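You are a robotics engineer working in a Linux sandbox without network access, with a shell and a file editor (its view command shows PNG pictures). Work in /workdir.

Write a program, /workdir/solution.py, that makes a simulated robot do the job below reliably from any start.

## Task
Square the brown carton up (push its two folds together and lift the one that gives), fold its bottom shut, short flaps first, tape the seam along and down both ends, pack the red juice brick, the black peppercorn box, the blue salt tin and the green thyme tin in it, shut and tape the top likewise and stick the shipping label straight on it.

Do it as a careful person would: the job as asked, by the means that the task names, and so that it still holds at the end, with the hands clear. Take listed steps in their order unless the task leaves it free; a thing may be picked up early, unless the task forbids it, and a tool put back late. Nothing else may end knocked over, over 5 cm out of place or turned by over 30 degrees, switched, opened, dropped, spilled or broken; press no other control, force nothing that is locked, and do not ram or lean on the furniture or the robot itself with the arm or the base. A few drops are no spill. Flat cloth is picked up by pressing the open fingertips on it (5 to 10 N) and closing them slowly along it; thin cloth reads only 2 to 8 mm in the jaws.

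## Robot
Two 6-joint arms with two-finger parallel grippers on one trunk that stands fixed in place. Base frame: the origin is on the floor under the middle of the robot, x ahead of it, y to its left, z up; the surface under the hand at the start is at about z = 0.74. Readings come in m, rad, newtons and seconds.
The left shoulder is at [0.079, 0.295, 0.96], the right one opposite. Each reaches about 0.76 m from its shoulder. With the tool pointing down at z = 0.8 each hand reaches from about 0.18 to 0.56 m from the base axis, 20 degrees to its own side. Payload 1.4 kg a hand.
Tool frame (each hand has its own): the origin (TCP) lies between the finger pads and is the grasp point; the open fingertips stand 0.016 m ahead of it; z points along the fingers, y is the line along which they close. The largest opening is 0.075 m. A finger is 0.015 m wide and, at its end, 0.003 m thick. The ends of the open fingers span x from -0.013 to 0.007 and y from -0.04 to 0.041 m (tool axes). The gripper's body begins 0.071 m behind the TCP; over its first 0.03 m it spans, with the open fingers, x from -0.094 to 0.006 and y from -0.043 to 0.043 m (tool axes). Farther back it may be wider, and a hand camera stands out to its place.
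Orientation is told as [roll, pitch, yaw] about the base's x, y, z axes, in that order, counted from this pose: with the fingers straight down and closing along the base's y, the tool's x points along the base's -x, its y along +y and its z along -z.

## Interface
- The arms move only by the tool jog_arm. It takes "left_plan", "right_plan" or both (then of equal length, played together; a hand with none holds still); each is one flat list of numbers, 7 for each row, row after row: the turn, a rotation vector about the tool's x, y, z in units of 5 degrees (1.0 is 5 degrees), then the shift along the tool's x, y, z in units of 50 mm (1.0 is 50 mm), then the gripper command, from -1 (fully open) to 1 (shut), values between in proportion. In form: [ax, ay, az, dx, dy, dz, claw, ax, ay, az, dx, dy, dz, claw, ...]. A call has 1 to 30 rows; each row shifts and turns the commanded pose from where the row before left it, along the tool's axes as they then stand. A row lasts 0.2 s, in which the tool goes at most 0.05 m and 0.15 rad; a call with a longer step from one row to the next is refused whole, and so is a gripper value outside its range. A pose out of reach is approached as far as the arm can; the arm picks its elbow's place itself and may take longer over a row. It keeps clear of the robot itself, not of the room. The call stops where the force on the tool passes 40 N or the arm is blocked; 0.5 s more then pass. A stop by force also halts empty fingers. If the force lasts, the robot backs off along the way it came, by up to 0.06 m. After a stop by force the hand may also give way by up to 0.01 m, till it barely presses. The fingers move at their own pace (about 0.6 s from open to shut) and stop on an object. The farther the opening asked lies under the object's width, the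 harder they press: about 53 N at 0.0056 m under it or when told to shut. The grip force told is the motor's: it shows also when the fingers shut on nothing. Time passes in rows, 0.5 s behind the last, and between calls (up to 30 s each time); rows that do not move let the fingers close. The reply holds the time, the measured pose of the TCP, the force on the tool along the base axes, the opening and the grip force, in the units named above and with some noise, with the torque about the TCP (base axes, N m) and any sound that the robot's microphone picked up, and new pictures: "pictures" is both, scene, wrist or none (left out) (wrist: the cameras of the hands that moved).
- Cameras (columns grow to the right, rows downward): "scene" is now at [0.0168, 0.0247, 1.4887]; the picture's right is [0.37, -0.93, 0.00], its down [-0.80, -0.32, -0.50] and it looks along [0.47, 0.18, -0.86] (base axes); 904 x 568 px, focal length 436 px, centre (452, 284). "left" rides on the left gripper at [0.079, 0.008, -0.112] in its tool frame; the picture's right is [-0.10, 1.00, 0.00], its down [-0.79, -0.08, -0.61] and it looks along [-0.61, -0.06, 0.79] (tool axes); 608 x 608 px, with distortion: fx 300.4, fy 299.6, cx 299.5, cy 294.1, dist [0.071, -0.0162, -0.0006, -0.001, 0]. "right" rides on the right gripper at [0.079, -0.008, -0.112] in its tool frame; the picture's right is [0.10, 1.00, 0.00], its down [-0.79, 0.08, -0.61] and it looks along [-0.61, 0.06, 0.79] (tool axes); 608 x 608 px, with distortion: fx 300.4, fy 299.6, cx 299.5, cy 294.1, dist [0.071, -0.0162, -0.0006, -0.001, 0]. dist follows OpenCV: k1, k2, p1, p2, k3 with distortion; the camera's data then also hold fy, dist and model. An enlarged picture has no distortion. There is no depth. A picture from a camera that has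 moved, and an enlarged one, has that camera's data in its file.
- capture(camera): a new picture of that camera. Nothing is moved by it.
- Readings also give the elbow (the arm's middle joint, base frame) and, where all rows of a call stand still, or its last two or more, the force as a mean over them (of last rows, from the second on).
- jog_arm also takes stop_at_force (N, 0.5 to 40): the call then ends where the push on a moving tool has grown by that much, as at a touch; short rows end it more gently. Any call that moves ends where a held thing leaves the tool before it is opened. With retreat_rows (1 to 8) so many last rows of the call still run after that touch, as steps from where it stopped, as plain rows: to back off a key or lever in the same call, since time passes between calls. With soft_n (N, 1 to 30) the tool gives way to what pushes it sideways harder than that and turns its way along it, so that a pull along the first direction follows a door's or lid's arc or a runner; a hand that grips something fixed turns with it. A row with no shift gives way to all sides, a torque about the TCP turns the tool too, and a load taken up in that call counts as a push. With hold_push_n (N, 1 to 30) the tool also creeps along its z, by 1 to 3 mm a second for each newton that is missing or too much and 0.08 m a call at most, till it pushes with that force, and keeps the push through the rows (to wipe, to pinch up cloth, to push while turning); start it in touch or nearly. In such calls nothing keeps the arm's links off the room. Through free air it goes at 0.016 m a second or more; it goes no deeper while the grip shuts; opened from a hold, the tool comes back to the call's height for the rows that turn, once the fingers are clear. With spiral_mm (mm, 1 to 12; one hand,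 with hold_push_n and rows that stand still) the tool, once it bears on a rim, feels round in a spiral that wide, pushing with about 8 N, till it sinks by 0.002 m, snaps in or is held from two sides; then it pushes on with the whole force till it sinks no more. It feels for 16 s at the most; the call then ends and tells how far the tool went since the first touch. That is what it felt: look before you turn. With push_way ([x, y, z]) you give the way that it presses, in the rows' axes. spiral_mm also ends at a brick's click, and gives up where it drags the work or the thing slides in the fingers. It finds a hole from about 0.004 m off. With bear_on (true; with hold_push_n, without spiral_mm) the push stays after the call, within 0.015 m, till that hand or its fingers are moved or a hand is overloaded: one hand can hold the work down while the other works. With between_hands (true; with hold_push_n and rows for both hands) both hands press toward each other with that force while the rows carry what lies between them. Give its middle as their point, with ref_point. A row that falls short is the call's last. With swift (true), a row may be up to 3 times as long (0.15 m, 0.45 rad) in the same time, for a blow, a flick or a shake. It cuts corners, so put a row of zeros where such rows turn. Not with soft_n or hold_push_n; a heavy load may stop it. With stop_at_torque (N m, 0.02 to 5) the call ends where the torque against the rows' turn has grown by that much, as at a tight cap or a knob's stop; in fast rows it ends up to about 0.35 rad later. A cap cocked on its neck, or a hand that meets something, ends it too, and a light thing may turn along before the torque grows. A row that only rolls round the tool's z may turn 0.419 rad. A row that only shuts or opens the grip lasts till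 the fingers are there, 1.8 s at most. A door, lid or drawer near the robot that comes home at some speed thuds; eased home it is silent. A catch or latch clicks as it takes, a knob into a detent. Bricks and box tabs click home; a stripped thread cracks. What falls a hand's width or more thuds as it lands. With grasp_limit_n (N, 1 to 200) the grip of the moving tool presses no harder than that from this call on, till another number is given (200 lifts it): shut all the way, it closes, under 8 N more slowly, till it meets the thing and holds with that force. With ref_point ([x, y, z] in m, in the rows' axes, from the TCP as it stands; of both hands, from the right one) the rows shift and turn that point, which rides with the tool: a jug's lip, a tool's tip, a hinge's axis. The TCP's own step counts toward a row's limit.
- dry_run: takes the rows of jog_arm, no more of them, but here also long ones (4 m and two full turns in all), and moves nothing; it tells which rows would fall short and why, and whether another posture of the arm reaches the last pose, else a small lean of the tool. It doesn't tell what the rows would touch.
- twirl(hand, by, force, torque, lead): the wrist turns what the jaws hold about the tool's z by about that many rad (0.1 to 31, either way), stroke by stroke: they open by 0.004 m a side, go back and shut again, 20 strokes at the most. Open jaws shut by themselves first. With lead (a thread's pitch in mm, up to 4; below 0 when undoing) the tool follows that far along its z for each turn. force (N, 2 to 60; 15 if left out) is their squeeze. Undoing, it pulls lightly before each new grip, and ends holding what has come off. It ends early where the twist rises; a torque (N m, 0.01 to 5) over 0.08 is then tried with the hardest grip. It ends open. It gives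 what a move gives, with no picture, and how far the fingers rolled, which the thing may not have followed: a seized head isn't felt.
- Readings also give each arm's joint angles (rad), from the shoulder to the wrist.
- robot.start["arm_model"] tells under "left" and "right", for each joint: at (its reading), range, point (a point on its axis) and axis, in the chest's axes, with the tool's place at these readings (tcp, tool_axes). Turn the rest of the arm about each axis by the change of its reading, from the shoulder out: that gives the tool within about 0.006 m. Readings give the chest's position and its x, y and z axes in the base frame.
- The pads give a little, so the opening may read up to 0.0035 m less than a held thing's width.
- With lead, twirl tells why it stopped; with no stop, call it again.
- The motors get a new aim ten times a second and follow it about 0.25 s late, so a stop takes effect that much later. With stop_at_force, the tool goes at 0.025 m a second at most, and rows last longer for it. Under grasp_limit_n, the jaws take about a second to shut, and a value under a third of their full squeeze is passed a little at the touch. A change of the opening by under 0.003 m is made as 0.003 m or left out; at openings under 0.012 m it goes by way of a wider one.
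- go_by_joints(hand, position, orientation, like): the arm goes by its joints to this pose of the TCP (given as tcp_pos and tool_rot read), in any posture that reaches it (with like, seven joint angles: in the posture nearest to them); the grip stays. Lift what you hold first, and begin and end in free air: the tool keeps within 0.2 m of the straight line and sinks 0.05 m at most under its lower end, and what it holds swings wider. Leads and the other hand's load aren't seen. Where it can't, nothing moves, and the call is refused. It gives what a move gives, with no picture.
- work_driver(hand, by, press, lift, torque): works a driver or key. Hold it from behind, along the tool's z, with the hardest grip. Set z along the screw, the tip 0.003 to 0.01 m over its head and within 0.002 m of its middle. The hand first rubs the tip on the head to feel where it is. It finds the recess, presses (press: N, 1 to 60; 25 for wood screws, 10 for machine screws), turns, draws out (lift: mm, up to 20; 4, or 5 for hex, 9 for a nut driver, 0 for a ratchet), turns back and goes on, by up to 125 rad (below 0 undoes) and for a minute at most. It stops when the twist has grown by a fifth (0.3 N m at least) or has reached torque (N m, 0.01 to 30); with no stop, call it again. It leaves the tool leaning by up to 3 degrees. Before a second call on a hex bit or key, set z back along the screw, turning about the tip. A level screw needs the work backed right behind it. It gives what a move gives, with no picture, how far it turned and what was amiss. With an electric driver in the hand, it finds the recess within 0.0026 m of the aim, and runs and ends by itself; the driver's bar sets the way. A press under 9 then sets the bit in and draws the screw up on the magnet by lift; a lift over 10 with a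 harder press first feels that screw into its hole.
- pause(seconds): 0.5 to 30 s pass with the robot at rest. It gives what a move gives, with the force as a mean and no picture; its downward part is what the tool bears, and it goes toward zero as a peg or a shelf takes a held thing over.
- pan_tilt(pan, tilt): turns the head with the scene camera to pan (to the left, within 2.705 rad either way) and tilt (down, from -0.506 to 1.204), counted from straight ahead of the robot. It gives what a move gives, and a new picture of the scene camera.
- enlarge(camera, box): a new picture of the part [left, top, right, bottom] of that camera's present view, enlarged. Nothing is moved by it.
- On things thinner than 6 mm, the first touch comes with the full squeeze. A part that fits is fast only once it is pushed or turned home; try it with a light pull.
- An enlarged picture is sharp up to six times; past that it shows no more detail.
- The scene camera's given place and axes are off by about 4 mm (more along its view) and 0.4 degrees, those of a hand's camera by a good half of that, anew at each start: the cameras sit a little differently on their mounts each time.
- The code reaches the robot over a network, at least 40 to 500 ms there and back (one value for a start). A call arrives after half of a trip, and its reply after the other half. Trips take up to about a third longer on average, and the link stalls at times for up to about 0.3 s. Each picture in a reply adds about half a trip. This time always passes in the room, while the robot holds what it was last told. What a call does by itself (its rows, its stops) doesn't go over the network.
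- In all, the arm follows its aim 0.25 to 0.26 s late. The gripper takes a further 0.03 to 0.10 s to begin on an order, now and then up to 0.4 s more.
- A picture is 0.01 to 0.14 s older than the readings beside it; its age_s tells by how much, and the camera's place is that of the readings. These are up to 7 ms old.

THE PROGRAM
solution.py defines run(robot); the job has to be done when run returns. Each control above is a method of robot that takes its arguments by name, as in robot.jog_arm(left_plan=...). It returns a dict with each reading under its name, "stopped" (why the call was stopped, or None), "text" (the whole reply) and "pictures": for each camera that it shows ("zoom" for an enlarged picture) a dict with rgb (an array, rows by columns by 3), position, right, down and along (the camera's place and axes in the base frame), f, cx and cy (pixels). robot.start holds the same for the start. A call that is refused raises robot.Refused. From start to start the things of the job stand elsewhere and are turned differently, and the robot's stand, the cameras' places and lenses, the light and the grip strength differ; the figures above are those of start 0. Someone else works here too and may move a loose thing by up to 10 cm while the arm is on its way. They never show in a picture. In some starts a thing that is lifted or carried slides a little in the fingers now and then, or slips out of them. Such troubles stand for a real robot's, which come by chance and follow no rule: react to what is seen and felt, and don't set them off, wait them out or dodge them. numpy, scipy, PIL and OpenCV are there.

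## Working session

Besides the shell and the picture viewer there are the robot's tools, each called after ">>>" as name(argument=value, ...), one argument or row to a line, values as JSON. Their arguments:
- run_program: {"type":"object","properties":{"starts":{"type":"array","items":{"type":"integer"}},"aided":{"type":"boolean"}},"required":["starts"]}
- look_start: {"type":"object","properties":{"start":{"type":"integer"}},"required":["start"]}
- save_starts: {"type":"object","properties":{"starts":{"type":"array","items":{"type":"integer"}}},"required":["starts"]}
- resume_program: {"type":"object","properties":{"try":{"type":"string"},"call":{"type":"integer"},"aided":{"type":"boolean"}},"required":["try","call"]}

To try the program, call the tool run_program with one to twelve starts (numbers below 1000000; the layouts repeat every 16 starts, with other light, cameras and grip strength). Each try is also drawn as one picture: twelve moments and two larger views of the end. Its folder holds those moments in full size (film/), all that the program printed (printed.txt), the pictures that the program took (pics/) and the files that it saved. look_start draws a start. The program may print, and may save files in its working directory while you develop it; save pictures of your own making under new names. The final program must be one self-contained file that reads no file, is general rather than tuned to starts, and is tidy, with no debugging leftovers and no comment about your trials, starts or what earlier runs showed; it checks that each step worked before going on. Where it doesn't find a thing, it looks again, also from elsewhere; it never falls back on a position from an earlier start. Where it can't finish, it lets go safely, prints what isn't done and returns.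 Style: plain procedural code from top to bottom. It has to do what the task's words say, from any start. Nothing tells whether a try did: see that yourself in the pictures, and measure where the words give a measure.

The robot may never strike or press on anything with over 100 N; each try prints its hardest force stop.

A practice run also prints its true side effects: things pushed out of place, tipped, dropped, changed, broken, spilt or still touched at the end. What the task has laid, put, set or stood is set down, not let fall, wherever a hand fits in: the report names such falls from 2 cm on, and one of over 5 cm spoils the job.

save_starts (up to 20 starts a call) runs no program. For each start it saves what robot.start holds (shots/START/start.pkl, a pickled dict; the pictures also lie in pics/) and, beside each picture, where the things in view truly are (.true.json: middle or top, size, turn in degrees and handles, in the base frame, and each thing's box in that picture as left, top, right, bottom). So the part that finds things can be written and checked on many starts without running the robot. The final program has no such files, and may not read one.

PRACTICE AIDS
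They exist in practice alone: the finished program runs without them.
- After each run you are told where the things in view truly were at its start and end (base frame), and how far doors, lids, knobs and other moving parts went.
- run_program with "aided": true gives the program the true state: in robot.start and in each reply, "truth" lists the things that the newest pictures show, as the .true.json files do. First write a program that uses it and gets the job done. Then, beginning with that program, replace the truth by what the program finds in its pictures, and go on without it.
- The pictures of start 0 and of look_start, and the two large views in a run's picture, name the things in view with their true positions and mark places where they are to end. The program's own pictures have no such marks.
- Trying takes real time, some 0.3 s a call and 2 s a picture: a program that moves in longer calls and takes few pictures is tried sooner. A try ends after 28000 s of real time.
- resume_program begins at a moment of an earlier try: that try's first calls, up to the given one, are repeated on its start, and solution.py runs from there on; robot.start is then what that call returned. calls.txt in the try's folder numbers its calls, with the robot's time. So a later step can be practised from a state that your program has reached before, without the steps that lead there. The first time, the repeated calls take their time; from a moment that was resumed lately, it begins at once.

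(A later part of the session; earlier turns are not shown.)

```bash
cd /workdir/runs/003_start5; ls -R . | head -70; cat calls.txt; cut -c1-260 log.txt | grep -v -E "moment|elbow|chest|finger_force|flap|wall" | head -90
```

```text
.:
calls.txt
film
film.png
log.txt
pics
printed.txt
solution.py

./film:
00_0s.png
01_0s.png
02_5s.png
03_5s.png
04_5s.png
05_5s.png
06_8s.png
07_8s.png
08_8s.png
09_8s.png
10_9s.png
11_9s.png

./pics:
000_left.json
000_left.png
000_right.json
000_right.png
000_scene.json
000_scene.png
003_scene.json
003_scene.png
004_zoom.json
004_zoom.png
005_zoom.json
005_zoom.png
006_zoom.json
006_zoom.png
007_zoom.json
007_zoom.png
009_right.json
009_right.png
011_left.json
011_left.png
012_scene.json
012_scene.png
1 1.3 s go_by_joints
2 3.2 s go_by_joints
3 4.5 s pan_tilt
4 4.7 s enlarge
5 4.9 s enlarge
6 5.1 s enlarge
7 5.3 s enlarge
8 6.8 s go_by_joints
9 6.9 s capture
10 8.1 s go_by_joints
11 8.2 s capture
12 8.4 s capture
t: 1.3
left_tcp_pos: [0.2787, 0.3634, 1.018]
left_tool_rot: [-0.046, -0.007, 0.213]
left_ft_force: [-0.8, 0.1, 0.1]
left_opening: 0.0701
left_joint angles: [-0.3, 0.003, 0.0, 1.67, 1.464, 1.525, -0.086]
right_tcp_pos: [0.2671, -0.0511, 0.9559]
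right_tool_rot: [0.011, 0.003, 0.005]
right_ft_force: [2.4, 2.6, 0.6]
right_opening: 0.0749
right_joint angles: [0.777, 0.311, 0.0, 1.56, 1.265, 1.562, 0.771]
head pan, tilt: [0.304, 1.063]
stops so far: 1, the hardest at 40 N
stopped (left hand): the force on the tool passed its limit at 40 N (the readings are from after the stop); the commanded pose is now the measured one
t: 3.2
left_tcp_pos: [0.2782, 0.3649, 1.0178]
left_tool_rot: [-0.038, -0.007, 0.215]
left_ft_force: [0.3, -0.1, 1.1]
left_opening: 0.0701
left_joint angles: [-0.3, 0.003, 0.0, 1.67, 1.464, 1.532, -0.086]
right_tcp_pos: [0.2015, -0.5233, 0.9982]
right_tool_rot: [-0.007, 0.002, -0.602]
right_ft_force: [2.2, -0.5, -0.8]
right_opening: 0.0749
right_joint angles: [-0.944, 0.127, 0.0, 1.618, 1.396, 1.578, -0.342]
head pan, tilt: [0.304, 1.063]
stops so far: 1, the hardest at 40 N
t: 4.5
left_tcp_pos: [0.2782, 0.3649, 1.0178]
left_tool_rot: [-0.038, -0.007, 0.215]
left_ft_force: [-0.2, 0.2, 0.8]
left_opening: 0.0701
left_joint angles: [-0.3, 0.003, 0.0, 1.67, 1.464, 1.532, -0.086]
right_tcp_pos: [0.2014, -0.5234, 0.9983]
right_tool_rot: [-0.007, 0.003, -0.604]
right_ft_force: [1.1, -1.9, 0.2]
right_opening: 0.0749
right_joint angles: [-0.946, 0.127, 0.0, 1.62, 1.396, 1.58, -0.342]
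head pan, tilt: [0.0, 0.948]
stops so far: 1, the hardest at 40 N
{'name': 'brown carton', 'centre': [0.355, 0.0, 0.742], 'size': [0.21, 0.106, 0.004], 'yaw': -90.0, 'tilt': 0, 'foot_top_z': [0.74, 0.743]}
{'name': 'red juice brick', 'centre': [0.269, 0.156, 0.758], 'size': [0.085, 0.048, 0.036], 'yaw': -179.0, 'tilt': 0, 'foot_top_z': [0.74, 0.776]}
{'name': 'brown carton inside', 'top': [0.308, 0.0, 0.818], 'size': [0.198, 0.138], 'yaw': -90.0}
{'name': 'black peppercorn box', 'centre': [0.411, 0.278, 0.755], 'size': [0.068, 0.044, 0.03], 'yaw': 103.0, 'tilt': 0, 'foot_top_z': [0.74, 0.77]}
{'name': 'blue salt tin', 'centre': [0.408, 0.142, 0.76], 'size': [0.052, 0.052, 0.04], 'yaw': 12.0, 'tilt': 0, 'foot_top_z': [0.74, 0.78]}
{'name': 'green thyme tin', 'centre': [0.258, 0.366, 0.759], 'size': [0.046, 0.046, 0.038], 'yaw': -17.0, 'tilt': 0, 'foot_top_z': [0.74, 0.778]}
{'name': 'shipping label', 'centre': [0.5, 0.2, 0.815], 'size': [0.076, 0.114, 0.0], 'yaw': -90.0, 'tilt': 0, 'foot_top_z': [0.814, 0.816]}
{'name': 'purple shallot pot', 'centre': [0.25, -0.57, 0.76], 'size': [0.042, 0.042, 0.041], 'yaw': 90.0, 'tilt': 0, 'foot_top_z': [0.74, 0.781]}
{'name': 'green chives pot', 'centre': [0.25, -0.645, 0.76], 'size': [0.042, 0.042, 0.041], 'yaw': 90.0, 'tilt': 0, 'foot_top_z': [0.74, 0.781]}
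{'name': 'blue thyme pot', 'centre': [0.325, -0.57, 0.76], 'size': [0.042, 0.042, 0.041], 'yaw': 90.0, 'tilt': 0, 'foot_top_z': [0.74, 0.781]}
{'name': 'red juice pot', 'centre': [0.325, -0.645, 0.76], 'size': [0.042, 0.042, 0.041], 'yaw': 90.0, 'tilt': 0, 'foot_top_z': [0.74, 0.781]}
{'name': 'black vinegar pot', 'centre': [0.4, -0.57, 0.76], 'size': [0.042, 0.042, 0.041], 'yaw': 90.0, 'tilt': 0, 'foot_top_z': [0.74, 0.781]}
{'name': 'white salt pot', 'centre': [0.4, -0.645, 0.76], 'size': [0.042, 0.042, 0.041], 'yaw': 90.0, 'tilt': 0, 'foot_top_z': [0.74, 0.781]}
{'name': 'red tape gun', 'centre': [0.404, -0.381, 0.769], 'size': [0.307, 0.125, 0.058], 'yaw': 10.0, 'tilt': 0, 'foot_top_z': [0.74, 0.798], 'handles': [[0.315, -0.414, 0.769]]}
{'name': 'yellow butter pot', 'centre': [0.475, -0.645, 0.76], 'size': [0.042, 0.042, 0.041], 'yaw': 90.0, 'tilt': 0, 'foot_top_z': [0.74, 0.781]}
{'name': 'label feeder', 'centre': [0.526, 0.2, 0.777], 'size': [0.12, 0.118, 0.075], 'yaw': -90.0, 'tilt': 0, 'foot_top_z': [0.74, 0.815]}
2.84 times; it has an f, cx and cy of its own
{'position': array([0.0276, 0.    , 1.4955]), 'right': array([ 2.e-04, -1.e+00,  0.e+00]), 'down': array([-8.123e-01, -1.000e-04, -5.833e-01]), 'along': array([ 5.833e-01,  1.000e-04, -8.123e-01]), 'f': 1074.0, 'cx': 287.3, 'cy': 636.2, 'age_s': 0.016} (568, 9
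t: 6.8
left_tcp_pos: [0.2781, 0.3651, 1.0177]
left_tool_rot: [-0.038, -0.007, 0.215]
left_ft_force: [-0.1, 0.2, 0.5]
left_opening: 0.0701
left_joint angles: [-0.3, 0.003, 0.0, 1.672, 1.464, 1.532, -0.086]
right_tcp_pos: [0.4799, -0.3275, 0.8733]
right_tool_rot: [-0.002, -0.007, 0.016]
right_ft_force: [-11.7, 0.9, -2.1]
right_opening: 0.0749
right_joint angles: [-0.058, 0.813, 0.0, 1.105, 1.215, 1.573, -0.073]
head pan, tilt: [0.0, 0.948]
stops so far: 1, the hardest at 40 N
t: 8.1
left_tcp_pos: [0.4227, 0.199, 0.8757]
left_tool_rot: [-0.01, -0.314, -0.009]
left_ft_force: [-0.5, 1.4, 2.2]
left_opening: 0.0701
left_joint angles: [0.274, 0.344, 0.0, 1.833, 0.66, 1.642, 0.253]
right_tcp_pos: [0.4797, -0.3291, 0.8735]
right_tool_rot: [0.0, -0.007, 0.012]
right_ft_force: [-6.0, 1.6, -0.5]
right_opening: 0.0749
right_joint angles: [-0.063, 0.813, 0.0, 1.105, 1.215, 1.571, -0.073]
head pan, tilt: [0.0, 0.948]
stops so far: 1, the hardest at 40 N
```

View /workdir/runs/003_start5/film.png

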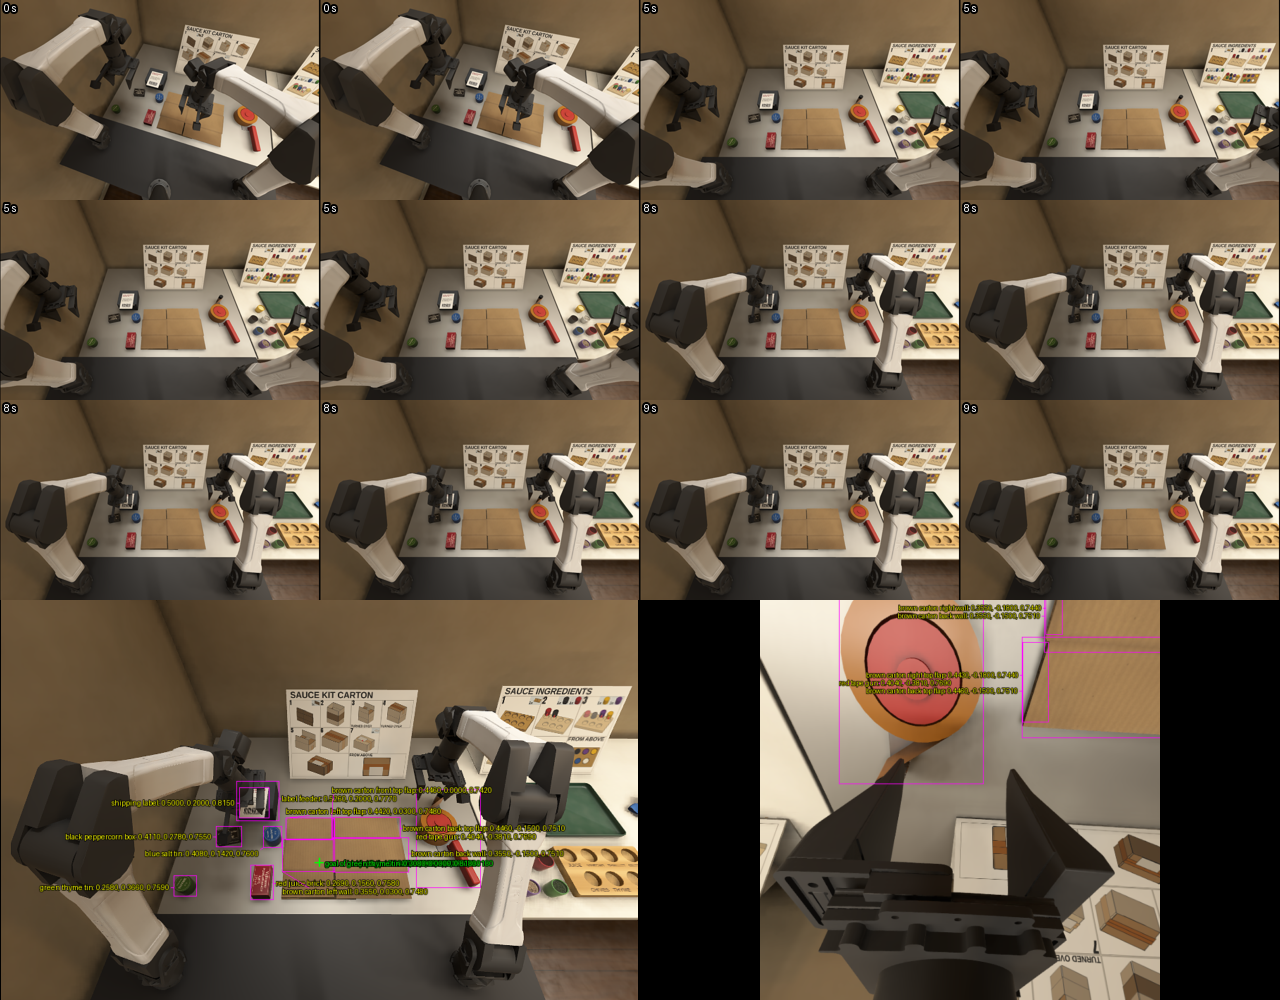

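View /workdir/runs/003_start5/pics/004_zoom.png

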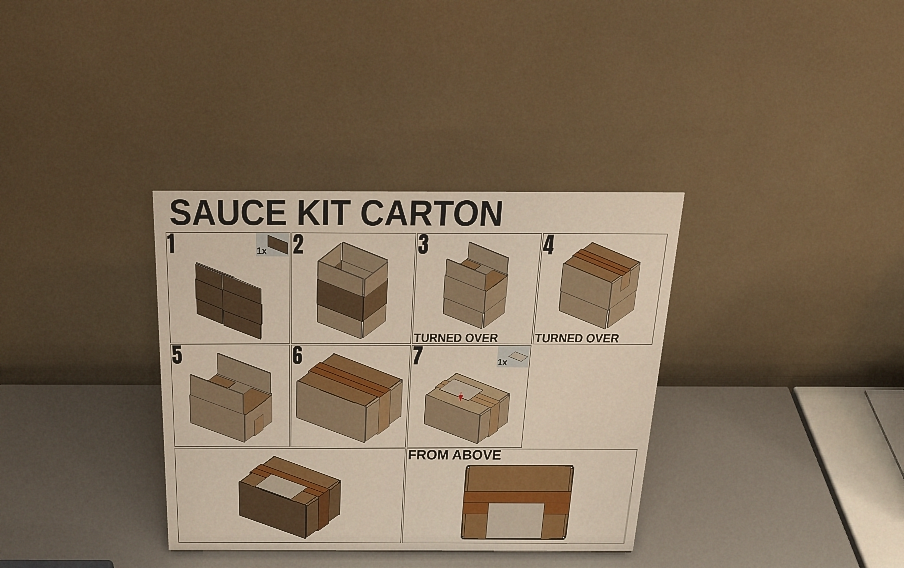

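View /workdir/runs/003_start5/pics/005_zoom.png

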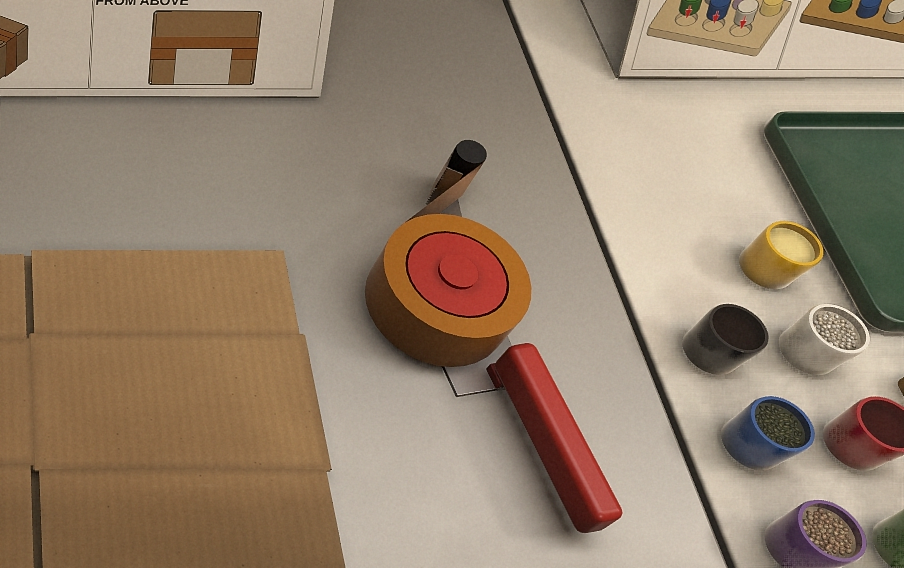

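View /workdir/runs/003_start5/pics/011_left.png

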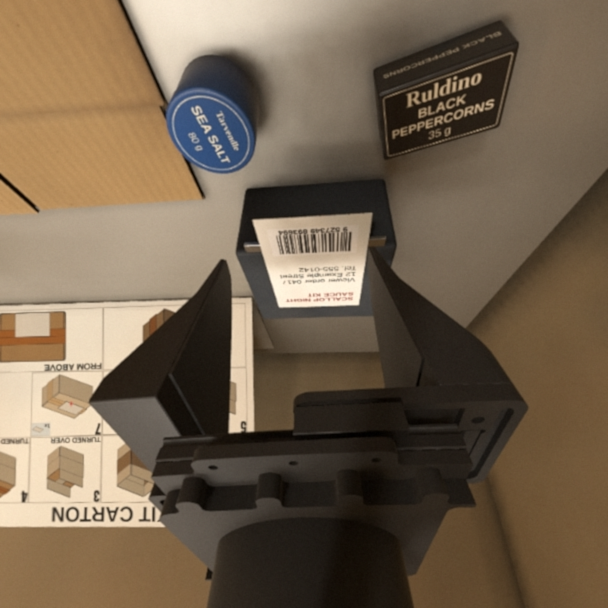

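View /workdir/runs/003_start5/pics/003_scene.png

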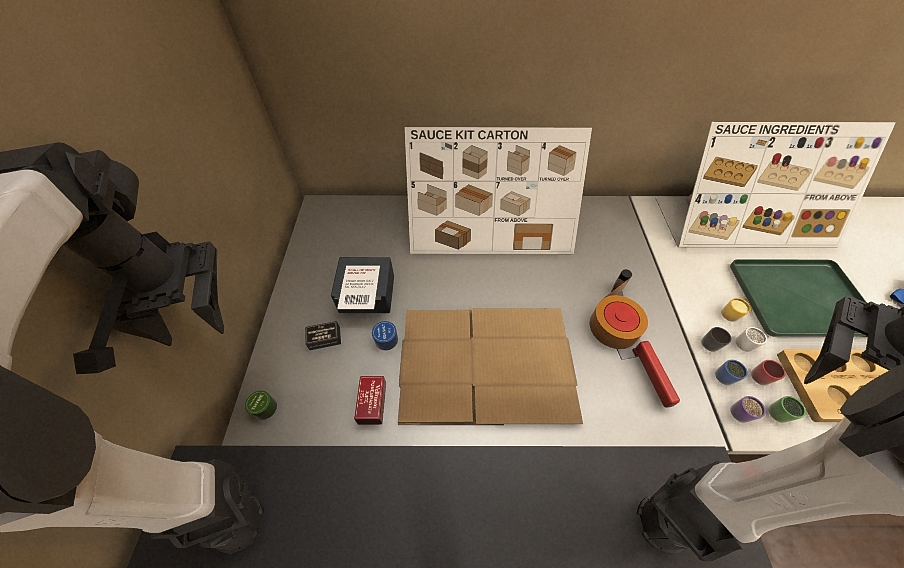

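```bash
cd /workdir; cat > solution.py <<'E'
import numpy as np, pickle
def run(robot):
    s=robot.start
    f=open('log.txt','w')
    def P(*a): print(*a,file=f,flush=True)
    def go(h,p,o):
        try:
            r=robot.go_by_joints(hand=h,position=p,orientation=o); P(h,p,o,r[h+'_tcp_pos'],r[h+'_tool_rot'],r['stopped'])
            return True
        except robot.Refused as e: P('refused',p,o,e)
    go('right',[0.2,-0.52,1.0],[0,0,-0.6])
    r=robot.pan_tilt(pan=-0.7,tilt=0.85)
    r=robot.enlarge(camera='scene',box=[380,200,530,300])
    r=robot.pan_tilt(pan=0,tilt=0.95)
    r=robot.enlarge(camera='scene',box=[395,135,600,260])
    if go('right',[0.60,-0.36,0.86],[0,0,0]): r=robot.capture(camera='right')
    if go('right',[0.54,-0.36,0.86],[0,0,0]): r=robot.capture(camera='right')
    if go('right',[0.50,-0.44,0.86],[0,0,-1.57]): r=robot.capture(camera='right')
    if go('right',[0.50,-0.28,0.86],[0,0,1.57]): r=robot.capture(camera='right')
    if go('right',[0.40,-0.42,0.86],[0,0,0]): r=robot.capture(camera='right')
    go('right',[0.2,-0.52,1.0],[0,0,-0.6])
    if go('left',[0.46,-0.15,0.86],[0.7,0,-0.2]): r=robot.capture(camera='left')
    if go('left',[0.50,-0.18,0.84],[0,-0.7,-1.3]): r=robot.capture(camera='left')
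    if go('left',[0.40,0.2,0.83],[0,-0.9,0]): r=robot.capture(camera='left')
    go('left',[0.28,0.28,1.0],[0,0,0])
    if go('right',[0.46,0.08,0.83],[0,-0.7,1.2]): r=robot.capture(camera='right')
E
```

```text
(no output)
```

>>> run_program(
  starts=[5],
)

```text
start 5: the program ran to its end; ended at 18 s after 21 calls; force stops 0; side effects: none; picture: runs/004_start5/film.png
truly, at the start (base frame, m): brown carton middle [0.355, 0.0, 0.742], turned -90.0 degrees; red juice brick middle [0.269, 0.156, 0.758], turned -179.0 degrees; brown carton inside top [0.308, 0.0, 0.818], turned -90.0 degrees; black peppercorn box middle [0.411, 0.278, 0.755], turned 103.0 degrees; blue salt tin middle [0.408, 0.142, 0.76], turned 12.0 degrees; green thyme tin middle [0.258, 0.366, 0.759], turned -17.0 degrees; shipping label middle [0.5, 0.2, 0.815], turned -90.0 degrees; brown carton front bottom flap middle [0.264, 0.0, 0.742], turned to 0.0 degrees (shut 90.0, open 0.0); brown carton left bottom flap middle [0.268, 0.03, 0.748], turned to 0.0 degrees (shut 90.0, open 0.0); brown carton back bottom flap middle [0.264, -0.15, 0.751], turned to 0.0 degrees (shut 90.0, open 0.0); brown carton left wall middle [0.355, 0.03, 0.748], turned to 2.0 degrees (shut 90.0, open 0.0); brown carton back wall middle [0.355, -0.15, 0.751], turned to 178.0 degrees (shut 90.0, open 0.0); brown carton left top flap middle [0.442, 0.03, 0.748], turned to 0.0 degrees (shut 90.0, open 0.0); brown carton front top flap middle [0.446, 0.0, 0.742], turned to 0.0 degrees (shut 90.0, open 0.0); brown carton back top flap middle [0.446, -0.15, 0.751], turned to 0.0 degrees (shut 90.0, open 0.0); label feeder middle [0.526, 0.2, 0.777], turned -90.0 degrees
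truly, at the end (base frame, m): brown carton middle [0.355, 0.0, 0.742], turned -90.0 degrees; red juice brick middle [0.269, 0.156, 0.758], turned -179.0 degrees; brown carton inside top [0.308, 0.0, 0.818], turned -90.0 degrees; black peppercorn box middle [0.411, 0.278, 0.755], turned 103.0 degrees; blue salt tin middle [0.408, 0.142, 0.76], turned 12.0 degrees; green thyme tin middle [0.258, 0.366, 0.759], turned -17.0 degrees; shipping label middle [0.5, 0.2, 0.815], turned -90.0 degrees; brown carton left top flap middle [0.442, 0.03, 0.748], turned to 0.0 degrees (shut 90.0, open 0.0); brown carton front top flap middle [0.446, 0.0, 0.742], turned to 0.0 degrees (shut 90.0, open 0.0); brown carton left wall middle [0.355, 0.03, 0.748], turned to 2.0 degrees (shut 90.0, open 0.0); label feeder middle [0.526, 0.2, 0.777], turned -90.0 degrees; brown carton left bottom flap middle [0.268, 0.03, 0.748], turned to 0.0 degrees (shut 90.0, open 0.0); brown carton front bottom flap middle [0.264, 0.0, 0.742], turned to 0.0 degrees (shut 90.0, open 0.0); brown carton back top flap middle [0.446, -0.15, 0.751], turned to 0.0 degrees (shut 90.0, open 0.0); brown carton back wall middle [0.355, -0.15, 0.751], turned to 178.0 degrees (shut 90.0, open 0.0); brown carton back bottom flap middle [0.264, -0.15, 0.751], turned to 0.0 degrees (shut 90.0, open 0.0)
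truly, parts that move: brown carton front bottom flap turns from 90 (shut) to 0 (open) degrees: 0 at the start, 0 to 0 on the way, 0 at the end; brown carton left bottom flap turns from 90 (shut) to 0 (open) degrees: 0 at the start, 0 to 0 on the way, 0 at the end; brown carton back bottom flap turns from 90 (shut) to 0 (open) degrees: 0 at the start, 0 to 0 on the way, 0 at the end; brown carton left wall turns from 90 (shut) to 0 (open) degrees: 2 at the start, 2 to 2 on the way, 2 at the end; brown carton back wall turns from 90 (shut) to 0 (open) degrees: 178 at the start, 178 to 178 on the way, 178 at the end; brown carton left top flap turns from 90 (shut) to 0 (open) degrees: 0 at the start, 0 to 0 on the way, 0 at the end; brown carton front top flap turns from 90 (shut) to 0 (open) degrees: 0 at the start, 0 to 0 on the way, 0 at the end; brown carton back top flap turns from 90 (shut) to 0 (open) degrees: 0 at the start, 0 to 0 on the way, 0 at the end
```

```bash
cd /workdir; cat runs/004_start5/log.txt; ls runs/004_start5/pics/*.png; cat > mont.py <<'E'
import sys
from PIL import Image, ImageDraw
out=sys.argv[1]; cols=int(sys.argv[2]); w=int(sys.argv[3]); fs=sys.argv[4:]
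ims=[Image.open(f).convert('RGB') for f in fs]
ims=[i.resize((w,int(i.height*w/i.width)),Image.LANCZOS) for i in ims]
rows=[ims[i:i+cols] for i in range(0,len(ims),cols)]
H=sum(max(i.height for i in r) for r in rows)
W=Image.new('RGB',(w*cols,H));y=0;k=0
for r in rows:
    for j,i in enumerate(r):
        W.paste(i,(j*w,y));ImageDraw.Draw(W).text((j*w+3,y+3),fs[k].split('/')[-1][:-4],fill=(255,255,0));k+=1
    y+=max(i.height for i in r)
W.save(out)
E
python3 mont.py v/a.png 3 500 runs/004_start5/pics/0{0[1-9],[12]?}_{right,left}.png 2>&1 | tail -1; python3 mont.py v/a.png 3 500 $(ls runs/004_start5/pics/*_{right,left}.png | grep -v 000_); python3 mont.py v/b.png 1 904 runs/004_start5/pics/*zoom.png
```

```text
right [0.2, -0.52, 1.0] [0, 0, -0.6] [0.202, -0.5234, 0.9986] [-0.011, -0.004, -0.604] None
refused [0.6, -0.36, 0.86] [0, 0, 0] it found no way there; nothing moved
refused [0.54, -0.36, 0.86] [0, 0, 0] it found no way there; nothing moved
right [0.5, -0.44, 0.86] [0, 0, -1.57] [0.4984, -0.4369, 0.8617] [-0.005, 0.002, -1.557] None
right [0.5, -0.28, 0.86] [0, 0, 1.57] [0.4994, -0.2805, 0.8545] [0.014, -0.002, 1.56] None
right [0.4, -0.42, 0.86] [0, 0, 0] [0.4, -0.4212, 0.8563] [0.002, 0.01, 0.009] None
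right [0.2, -0.52, 1.0] [0, 0, -0.6] [0.2027, -0.5226, 0.9985] [-0.007, -0.007, -0.608] None
refused [0.46, -0.15, 0.86] [0.7, 0, -0.2] it found no way there; nothing moved
refused [0.5, -0.18, 0.84] [0, -0.7, -1.3] it found no way there; nothing moved
left [0.4, 0.2, 0.83] [0, -0.9, 0] [0.4026, 0.1986, 0.8337] [-0.007, -0.909, -0.005] None
left [0.28, 0.28, 1.0] [0, 0, 0] [0.2786, 0.2805, 0.995] [0.012, 0.01, 0.007] None
right [0.46, 0.08, 0.83] [0, -0.7, 1.2] [0.4571, 0.0797, 0.833] [0.005, -0.696, 1.194] None
runs/004_start5/pics/000_left.png
runs/004_start5/pics/000_right.png
runs/004_start5/pics/000_scene.png
runs/004_start5/pics/002_scene.png
runs/004_start5/pics/003_zoom.png
runs/004_start5/pics/004_scene.png
runs/004_start5/pics/005_zoom.png
runs/004_start5/pics/009_right.png
runs/004_start5/pics/011_right.png
runs/004_start5/pics/014_right.png
runs/004_start5/pics/019_left.png
runs/004_start5/pics/023_right.png
FileNotFoundError: [Errno 2] No such file or directory: 'runs/004_start5/pics/00[1-9]_left.png'
```

View /workdir/v/a.png

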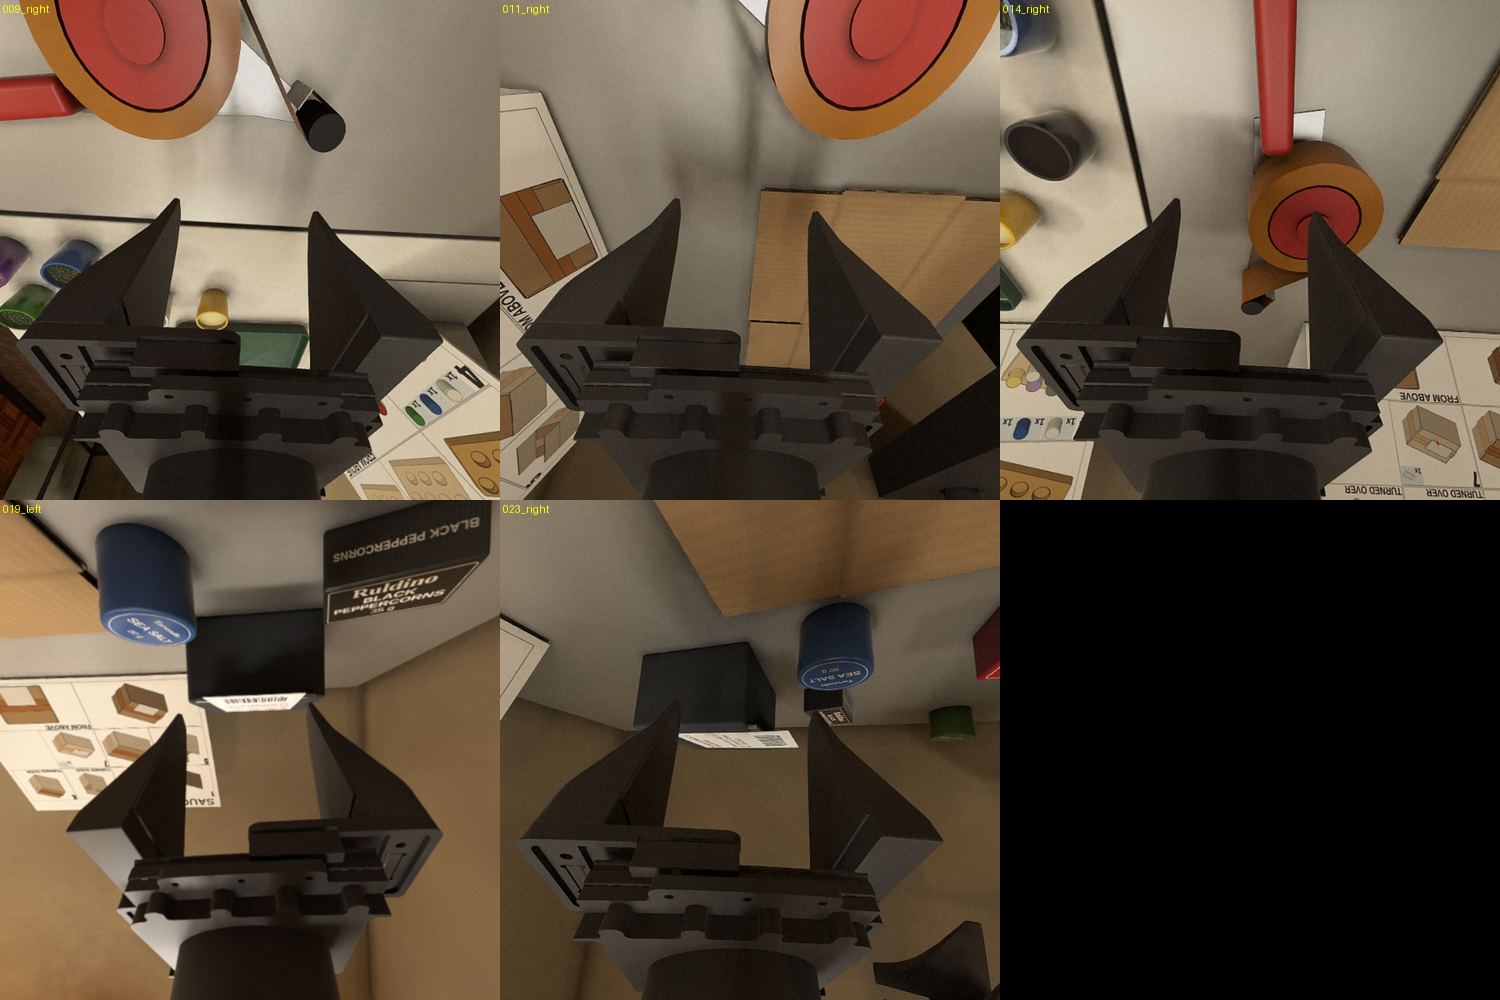

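View /workdir/v/b.png

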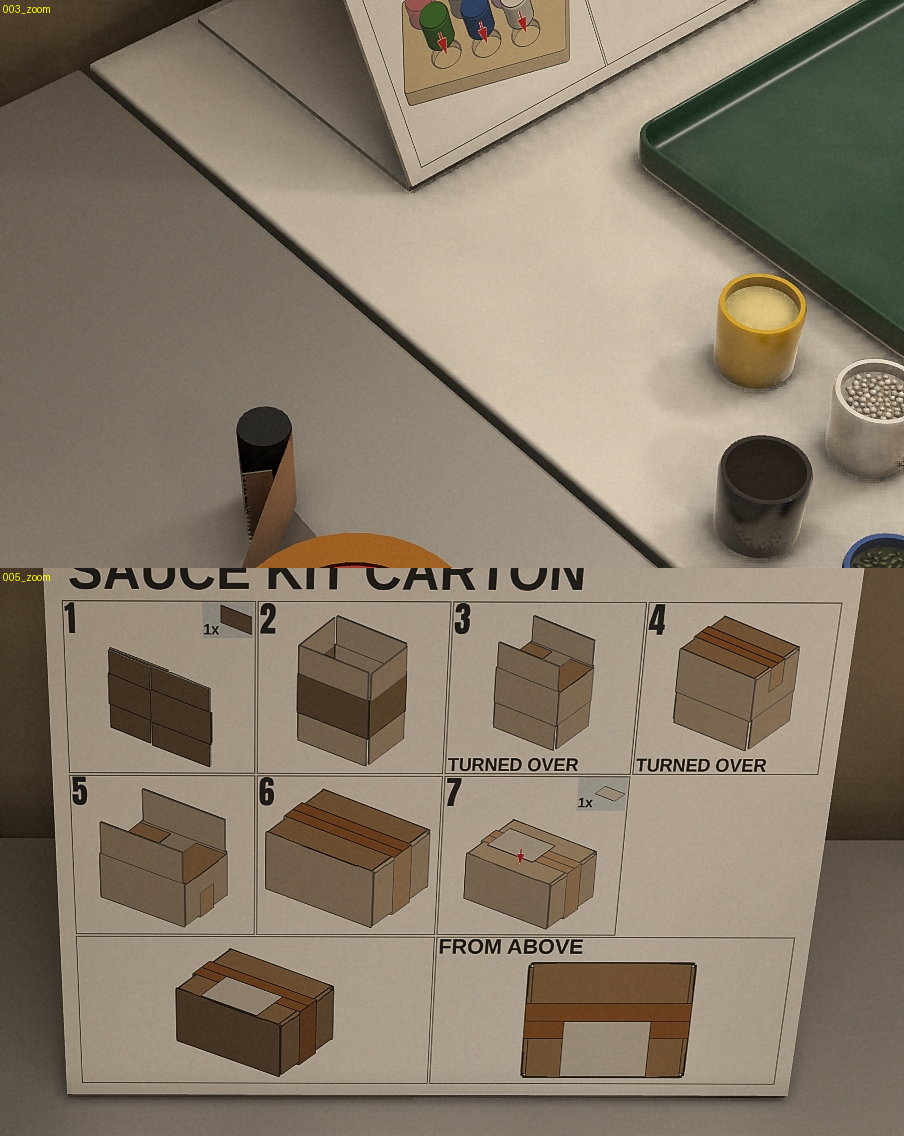

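```bash
cd /workdir; python3 -c "import matplotlib" ; cat > lib0.py <<'E'
import numpy as np, pickle, cv2
from scipy.spatial.transform import Rotation as Rot
np.set_printoptions(suppress=True, precision=4, linewidth=200)
HANDS = ('left', 'right')
TABLE = 0.74
UP = np.array([0., 0., 1.])
DOWN_AXES = np.diag([-1., 1., -1.])
S = {}
def V(*a): return np.array(a, float)
def unit(v): return np.asarray(v, float) / np.linalg.norm(v)
def expm(w): return cv2.Rodrigues(np.asarray(w, float))[0]
def logm(R): return Rot.from_matrix(R).as_rotvec()
def rz(a): return expm([0, 0, a])
def ry(a): return expm([0, a, 0])
def rx(a): return expm([a, 0, 0])
def rotm(rpy): return Rot.from_euler('xyz', rpy).as_matrix() @ DOWN_AXES
def rpy_of(R): return Rot.from_matrix(R @ DOWN_AXES).as_euler('xyz')
def wrap(a): return (a + np.pi) % (2 * np.pi) - np.pi
def axes(z, x):
    z = unit(z); x = unit(np.asarray(x, float) - np.dot(x, z) * z)
    return np.column_stack([x, np.cross(z, x), z])
D = np.pi / 180
BASE = {'left': V(0.06, 0.3, 0.96), 'right': V(0.06, -0.3, 0.96)}
UPPER, FORE, FORE_BEND, LINK5 = 0.264, np.hypot(0.245, 0.06), np.arctan2(0.06, 0.245), 0.074
WRIST = V(-0.044, 0, -0.1663)
LOW = V(-2.58, -1.535, 0.035, -1.535, -1.535, -2.059)
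HIGH = V(2.58, 2.059, 3.054, 1.535, 1.535, 2.059)
def ik(hand, p, R):
    """joint angles (turn to the left, shoulder, elbow, wrist pitch, wrist swing, roll) and margin"""
    w = p + R @ WRIST - BASE[hand]
    q1 = np.arctan2(w[1], w[0])
    L = rz(-q1) @ R
    z = L[:, 2]
    swing = np.arcsin(np.clip(z[1], -1, 1))
    dip = np.arctan2(-z[2], z[0])
    r = np.hypot(w[0], w[1]) - 0.02 - LINK5 * np.cos(dip)
    h = w[2] + LINK5 * np.sin(dip)
    d = np.hypot(r, h)
    c = (d * d - UPPER ** 2 - FORE ** 2) / (2 * UPPER * FORE)
    bend = np.arccos(np.clip(c, -1, 1))
    q2 = np.arctan2(r, h) - np.arctan2(FORE * np.sin(bend), UPPER + FORE * np.cos(bend))
    q3 = bend + FORE_BEND
    q4 = wrap(dip + np.pi / 2 - q2 - q3)
    x0 = V(-np.sin(dip), 0, -np.cos(dip))
    roll = np.arctan2(np.dot(np.cross(x0, L[:, 0]), z), np.dot(x0, L[:, 0]))
    q = V(q1, q2, q3, q4, swing, roll)
    return q, min((q - LOW).min(), (HIGH - q).min(), (UPPER + FORE - d) * 10)
def fk(hand, q, pts=False):
    A = rz(q[0]); b = BASE[hand]
    s = b + A @ V(0.02, 0, 0)
    e = s + A @ V(np.sin(q[1]), 0, np.cos(q[1])) * UPPER
    a = q[1] + q[2] - FORE_BEND
    f = e + A @ V(np.sin(a), 0, np.cos(a)) * FORE
    dip = q[1] + q[2] + q[3] - np.pi / 2
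    d = V(np.cos(dip), 0, -np.sin(dip))
    w = f + A @ d * LINK5
    R = A @ axes(d * np.cos(q[4]) + V(0, np.sin(q[4]), 0), V(-np.sin(dip), 0, -np.cos(dip))) @ rz(q[5])
    if pts: return s, e, f, w
    return w - R @ WRIST, R
LOG = []
def P(*a):
    if not LOG: LOG.append(open('log.txt', 'w'))
    print(*a, file=LOG[0], flush=True)
def pose(hand):
    r = S['last']
    return np.array(r[hand + '_tcp_pos']), rotm(r[hand + '_tool_rot'])
def force(hand): return np.array(S['last'][hand + '_ft_force'])
def opening(hand): return S['last'][hand + '_opening']
def begin(robot):
    S['robot'] = robot; S['last'] = robot.start; S['n'] = 0
    S['cmd'] = {h: pose(h) for h in HANDS}
    S['grip'] = {h: 1 - 2 * min(opening(h), 0.075) / 0.075 if robot.start[h + '_finger_force'] < 1 else 1 for h in HANDS}
def call(name, **kw):
    r = getattr(S['robot'], name)(**kw)
    S['n'] += 1
    if 'left_tcp_pos' in r: S['last'] = r
    return r
def claw(width): return float(np.clip(1 - 2 * width / 0.075, -1, 1))
def between(a, b, t):
    return a[0] + (b[0] - a[0]) * t, a[1] @ expm(logm(a[1].T @ b[1]) * t)
def steps(a, b, speed, turn):
    return max(1, int(np.ceil(max(np.linalg.norm(b[0] - a[0]) / (speed * 0.2), np.linalg.norm(logm(a[1].T @ b[1])) / (turn * 0.2)) - 1e-6)))
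def move(left=None, right=None, speed=0.2, turn=0.7, grip=None, hold=0, **kw):
    """left/right: lists of poses of equal length"""
    ways = {h: w for h, w in (('left', left), ('right', right)) if w is not None}
    S['grip'].update(grip or {})
    track = {h: [S['cmd'][h]] for h in ways}
    for i in range(len(next(iter(ways.values())))):
        n = max(steps(track[h][-1], ways[h][i], speed, turn) for h in ways)
        for h in ways:
            a = track[h][-1]
            track[h] += [between(a, ways[h][i], (k + 1) / n) for k in range(n)]
    for h in ways: track[h] += [track[h][-1]] * hold
    total = len(track[h]) - 1
    for i in range(0, total, 30):
        j = min(total, i + 30); plans = {}
        for h in ways:
            rows = []
            for a, b in zip(track[h][i:j], track[h][i + 1:j + 1]):
                rows += list(logm(a[1].T @ b[1]) / (5 * D)) + list(a[1].T @ (b[0] - a[0]) / 0.05) + [S['grip'][h]]
            plans[h + '_plan'] = [float(x) for x in rows]
        k2 = dict(kw)
        if j < total: k2.pop('pictures', None)
        r = call('jog_arm', **plans, **k2)
        for h in ways: S['cmd'][h] = track[h][j]
        extra = [l for l in r['text'].split('\n') if not l.startswith(('t:', 'left_', 'right_', 'chest', 'head', 'stops so far'))]
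        P('#%d t=%.1f' % (S['n'], r['t']), ' | '.join('%s p=%s e=%s er=%s F=%s o=%.4f' % (h[0], pose(h)[0], np.round((pose(h)[0] - S['cmd'][h][0]) * 1000, 1), np.round(logm(pose(h)[1] @ S['cmd'][h][1].T) / D, 1), force(h), opening(h)) for h in ways), *extra)
        if r['stopped']:
            for h in ways: S['cmd'][h] = pose(h)
            return r
    return r
def go(hand, p, R, **kw):
    return move(**{hand: [(np.array(p, float), R)]}, **kw)
def joint_way(hand, p, R, start=None):
    a = ik(hand, *(start or S['cmd'][hand]))[0]; b, m = ik(hand, np.array(p, float), R)
    if m < 0: P('UNREACHABLE', hand, p, b, m)
    n = int(np.ceil(np.abs(b - a).max() / 0.08)) + 1
    return [fk(hand, a + (b - a) * (k + 1) / n) for k in range(n)]
def swing(hand, p, R, **kw):
    return move(**{hand: joint_way(hand, p, R)}, speed=0.24, turn=0.74, **kw)
def grip(hand, width, **kw):
    return move(**{hand: [S['cmd'][hand]]}, grip={hand: claw(width)}, **kw)
CAM = {'left': V(0.079, 0.008, -0.112), 'right': V(0.079, -0.008, -0.112)}
def project(pic, X):
    X = np.asarray(X, float) - pic['position']
    z = X @ pic['along']; x = X @ pic['right'] / z; y = X @ pic['down'] / z
    if 'dist' in pic:
        k1, k2, p1, p2, k3 = pic['dist']; r2 = x * x + y * y; g = 1 + k1 * r2 + k2 * r2 * r2
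        x, y = x * g + 2 * p1 * x * y + p2 * (r2 + 2 * x * x), y * g + p1 * (r2 + 2 * y * y) + 2 * p2 * x * y
    return np.stack([pic['cx'] + pic['f'] * x, pic['cy'] + pic.get('fy', pic['f']) * y], -1)
def truth(r=None):
    return {t['name'].replace('brown carton ', ''): t for t in (r or S['last']).get('truth', [])}
def show(tag='', r=None):
    T = truth(r)
    c = T.get('brown carton')
    P('   T', tag, (c['centre'], c['yaw'], c['tilt']) if c else None, ' '.join('%s:%.0f' % (''.join(w[0] for w in n.split()), t['now']) for n, t in sorted(T.items()) if 'now' in t))
E
python3 - <<'E'
exec(open('/workdir/lib0.py').read())
for s in (0,2,7):
  d=pickle.load(open(f'/workdir/shots/{s}/start.pkl','rb'))
  for h in HANDS:
    p,R=np.array(d[h+'_tcp_pos']),rotm(d[h+'_tool_rot'])
    q,m=ik(h,p,R);print(h,q,m,d[h+'_joint angles'],fk(h,q)[0]-p,np.abs(fk(h,q)[1]-R).max())
print(ik('left',V(0.4026, 0.1986, 0.8337),rotm([-0.007, -0.909, -0.005])))
print(ik('right',V(0.4571, 0.0797, 0.833),rotm([0.005, -0.696, 1.194])))
def campose(hand,eye,target,xhint):
    # tool pose with camera at eye looking 15 deg above the optical axis
    pass
E
```

```text
left [-0.2319  0.1708  1.5247  1.4662  0.0025 -0.2299] 0.06882410825091578 [0.232, 0.173, 0.0, 1.524, 1.468, 1.573, 0.23] [0. 0. 0.] 1.1102230246251565e-16
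right [ 0.6233  0.4136  1.4178  1.3011 -0.0028  0.6183] 0.23387197115512648 [0.623, 0.414, 0.0, 1.419, 1.3, 1.573, 0.618] [0. 0. 0.] 3.5041414214731503e-16
left [-0.8698  0.4944  1.295   1.3442  0.0063 -0.8647] 0.19080808178807263 [0.871, 0.492, 0.0, 1.297, 1.342, 1.578, 0.864] [ 0. -0. -0.] 3.3306690738754696e-16
right [0.1024 0.2051 1.693  1.2356 0.0083 0.1004] 0.2994484855071782 [0.103, 0.206, 0.0, 1.693, 1.236, 1.562, 0.101] [0. 0. 0.] 2.220446049250313e-16
left [-0.2291  0.1587  1.5742  1.4208 -0.01   -0.2271] 0.11423466077123101 [0.229, 0.159, 0.0, 1.573, 1.421, 1.56, 0.227] [0. 0. 0.] 1.1102230246251565e-16
right [ 0.8269  0.4115  1.4246  1.3029 -0.0072  0.8219] 0.23214409447271112 [0.827, 0.412, 0.0, 1.424, 1.304, 1.578, 0.822] [ 0. -0. -0.] 4.440892098500626e-16
(array([-0.3961,  0.1256,  2.6256, -0.482 ,  0.2986, -0.2476]), np.float64(0.4283971579217747))
(array([ 0.6986,  0.7923,  1.4127,  0.3048,  0.3143, -0.3937]), np.float64(0.86155905123451))Traceback (most recent call last):
  File "<string>", line 1, in <module>
    import matplotlib
ModuleNotFoundError: No module named 'matplotlib'
```

```bash
cd /workdir; cat > x1.py <<'E'
def view(hand, eye, target, zmin=0.82):
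    best=None
    for yaw in np.arange(-180,180,10)*D:
      for pit in np.arange(-90,50,10)*D:
        for rol in np.arange(-60,61,15)*D:
            R=rz(yaw)@ry(pit)@rx(rol)@DOWN_AXES
            p=eye-R@CAM[hand]
            if p[2]<zmin: continue
            t=R.T@unit(target-eye)
            c=t@unit(V(-0.2,0,1))
            if c<0.95: continue
            q,m=ik(hand,p,R)
            sc=min(m,0.3)+c*3
            if m>0.05 and (best is None or sc>best[0]): best=(sc,p,R)
    return best
def zoom(hand,X,half):
    r=call('capture',camera=hand);pic=r['pictures'][hand]
    u=project(pic,X);u=np.clip(u,half,607-half)
    call('enlarge',camera=hand,box=[int(u[0]-half),int(u[1]-half),int(u[0]+half),int(u[1]+half)])
def run(robot):
    begin(robot)
    T=V(0.535,-0.335,0.78)
    for eye in [V(0.535,-0.335,0.95),V(0.50,-0.19,0.90),V(0.52,-0.47,0.92),V(0.42,-0.36,0.99)]:
        b=view('right',eye,T if eye[2]<0.98 else V(0.42,-0.37,0.78))
        if not b: P('none',eye);continue
        swing('right',V(0.35,-0.3,0.97),rotm([0,0,0]))
        swing('right',b[1],b[2])
        zoom('right',T,80)
    swing('right',V(0.35,-0.3,0.97),rotm([0,0,0]))
    swing('right',V(0.36,-0.08,0.9),rotm([0,0,0]))
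    b=view('left',V(0.36,0.2,0.95),V(0.38,-0.08,0.95),0.85)
    swing('left',b[1],b[2])
    zoom('left',V(0.38,-0.08,0.96),130)
    swing('right',V(0.36,-0.08,0.9),rotm([0,0,1.57]))
    zoom('left',V(0.38,-0.08,0.96),130)
    grip('right',0,hold=3)
    zoom('left',V(0.38,-0.08,0.96),130)
E
cat lib0.py x1.py > solution.py
```

```text
(no output)
```

>>> run_program(
  starts=[5],
  aided=true,
)

```text
start 5: the program ran to its end; ended at 57 s after 27 calls; force stops 0; side effects: none; picture: runs/005_start5/film.png
truly, at the start (base frame, m): brown carton middle [0.355, 0.0, 0.742], turned -90.0 degrees; red juice brick middle [0.269, 0.156, 0.758], turned -179.0 degrees; brown carton inside top [0.308, 0.0, 0.818], turned -90.0 degrees; black peppercorn box middle [0.411, 0.278, 0.755], turned 103.0 degrees; blue salt tin middle [0.408, 0.142, 0.76], turned 12.0 degrees; green thyme tin middle [0.258, 0.366, 0.759], turned -17.0 degrees; shipping label middle [0.5, 0.2, 0.815], turned -90.0 degrees; brown carton front bottom flap middle [0.264, 0.0, 0.742], turned to 0.0 degrees (shut 90.0, open 0.0); brown carton left bottom flap middle [0.268, 0.03, 0.748], turned to 0.0 degrees (shut 90.0, open 0.0); brown carton back bottom flap middle [0.264, -0.15, 0.751], turned to 0.0 degrees (shut 90.0, open 0.0); brown carton left wall middle [0.355, 0.03, 0.748], turned to 2.0 degrees (shut 90.0, open 0.0); brown carton back wall middle [0.355, -0.15, 0.751], turned to 178.0 degrees (shut 90.0, open 0.0); brown carton left top flap middle [0.442, 0.03, 0.748], turned to 0.0 degrees (shut 90.0, open 0.0); brown carton front top flap middle [0.446, 0.0, 0.742], turned to 0.0 degrees (shut 90.0, open 0.0); brown carton back top flap middle [0.446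, -0.15, 0.751], turned to 0.0 degrees (shut 90.0, open 0.0); label feeder middle [0.526, 0.2, 0.777], turned -90.0 degrees
truly, at the end (base frame, m): red juice brick middle [0.269, 0.156, 0.758], turned -179.0 degrees; brown carton inside top [0.308, 0.0, 0.818], turned -90.0 degrees; black peppercorn box middle [0.411, 0.278, 0.755], turned 103.0 degrees; blue salt tin middle [0.408, 0.142, 0.76], turned 12.0 degrees; green thyme tin middle [0.258, 0.366, 0.759], turned -17.0 degrees; shipping label middle [0.5, 0.2, 0.815], turned -90.0 degrees; brown carton back wall middle [0.355, -0.15, 0.751], turned to 178.0 degrees (shut 90.0, open 0.0); brown carton left wall middle [0.355, 0.03, 0.748], turned to 2.0 degrees (shut 90.0, open 0.0); brown carton back top flap middle [0.446, -0.15, 0.751], turned to 0.0 degrees (shut 90.0, open 0.0); brown carton back bottom flap middle [0.264, -0.15, 0.751], turned to 0.0 degrees (shut 90.0, open 0.0); brown carton front top flap middle [0.446, 0.0, 0.742], turned to 0.0 degrees (shut 90.0, open 0.0); brown carton front bottom flap middle [0.264, 0.0, 0.742], turned to 0.0 degrees (shut 90.0, open 0.0); brown carton left top flap middle [0.442, 0.03, 0.748], turned to 0.0 degrees (shut 90.0, open 0.0); brown carton left bottom flap middle [0.268, 0.03, 0.748], turned to 0.0 degrees (shut 90.0, open 0.0); label feeder middle [0.526, 0.2, 0.777], turned -90.0 degrees; red tape gun middle [0.404, -0.381, 0.769], turned 10.0 degrees
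truly, parts that move: brown carton front bottom flap turns from 90 (shut) to 0 (open) degrees: 0 at the start, 0 to 0 on the way, 0 at the end; brown carton left bottom flap turns from 90 (shut) to 0 (open) degrees: 0 at the start, 0 to 0 on the way, 0 at the end; brown carton back bottom flap turns from 90 (shut) to 0 (open) degrees: 0 at the start, 0 to 0 on the way, 0 at the end; brown carton left wall turns from 90 (shut) to 0 (open) degrees: 2 at the start, 2 to 2 on the way, 2 at the end; brown carton back wall turns from 90 (shut) to 0 (open) degrees: 178 at the start, 178 to 178 on the way, 178 at the end; brown carton left top flap turns from 90 (shut) to 0 (open) degrees: 0 at the start, 0 to 0 on the way, 0 at the end; brown carton front top flap turns from 90 (shut) to 0 (open) degrees: 0 at the start, 0 to 0 on the way, 0 at the end; brown carton back top flap turns from 90 (shut) to 0 (open) degrees: 0 at the start, 0 to 0 on the way, 0 at the end
```

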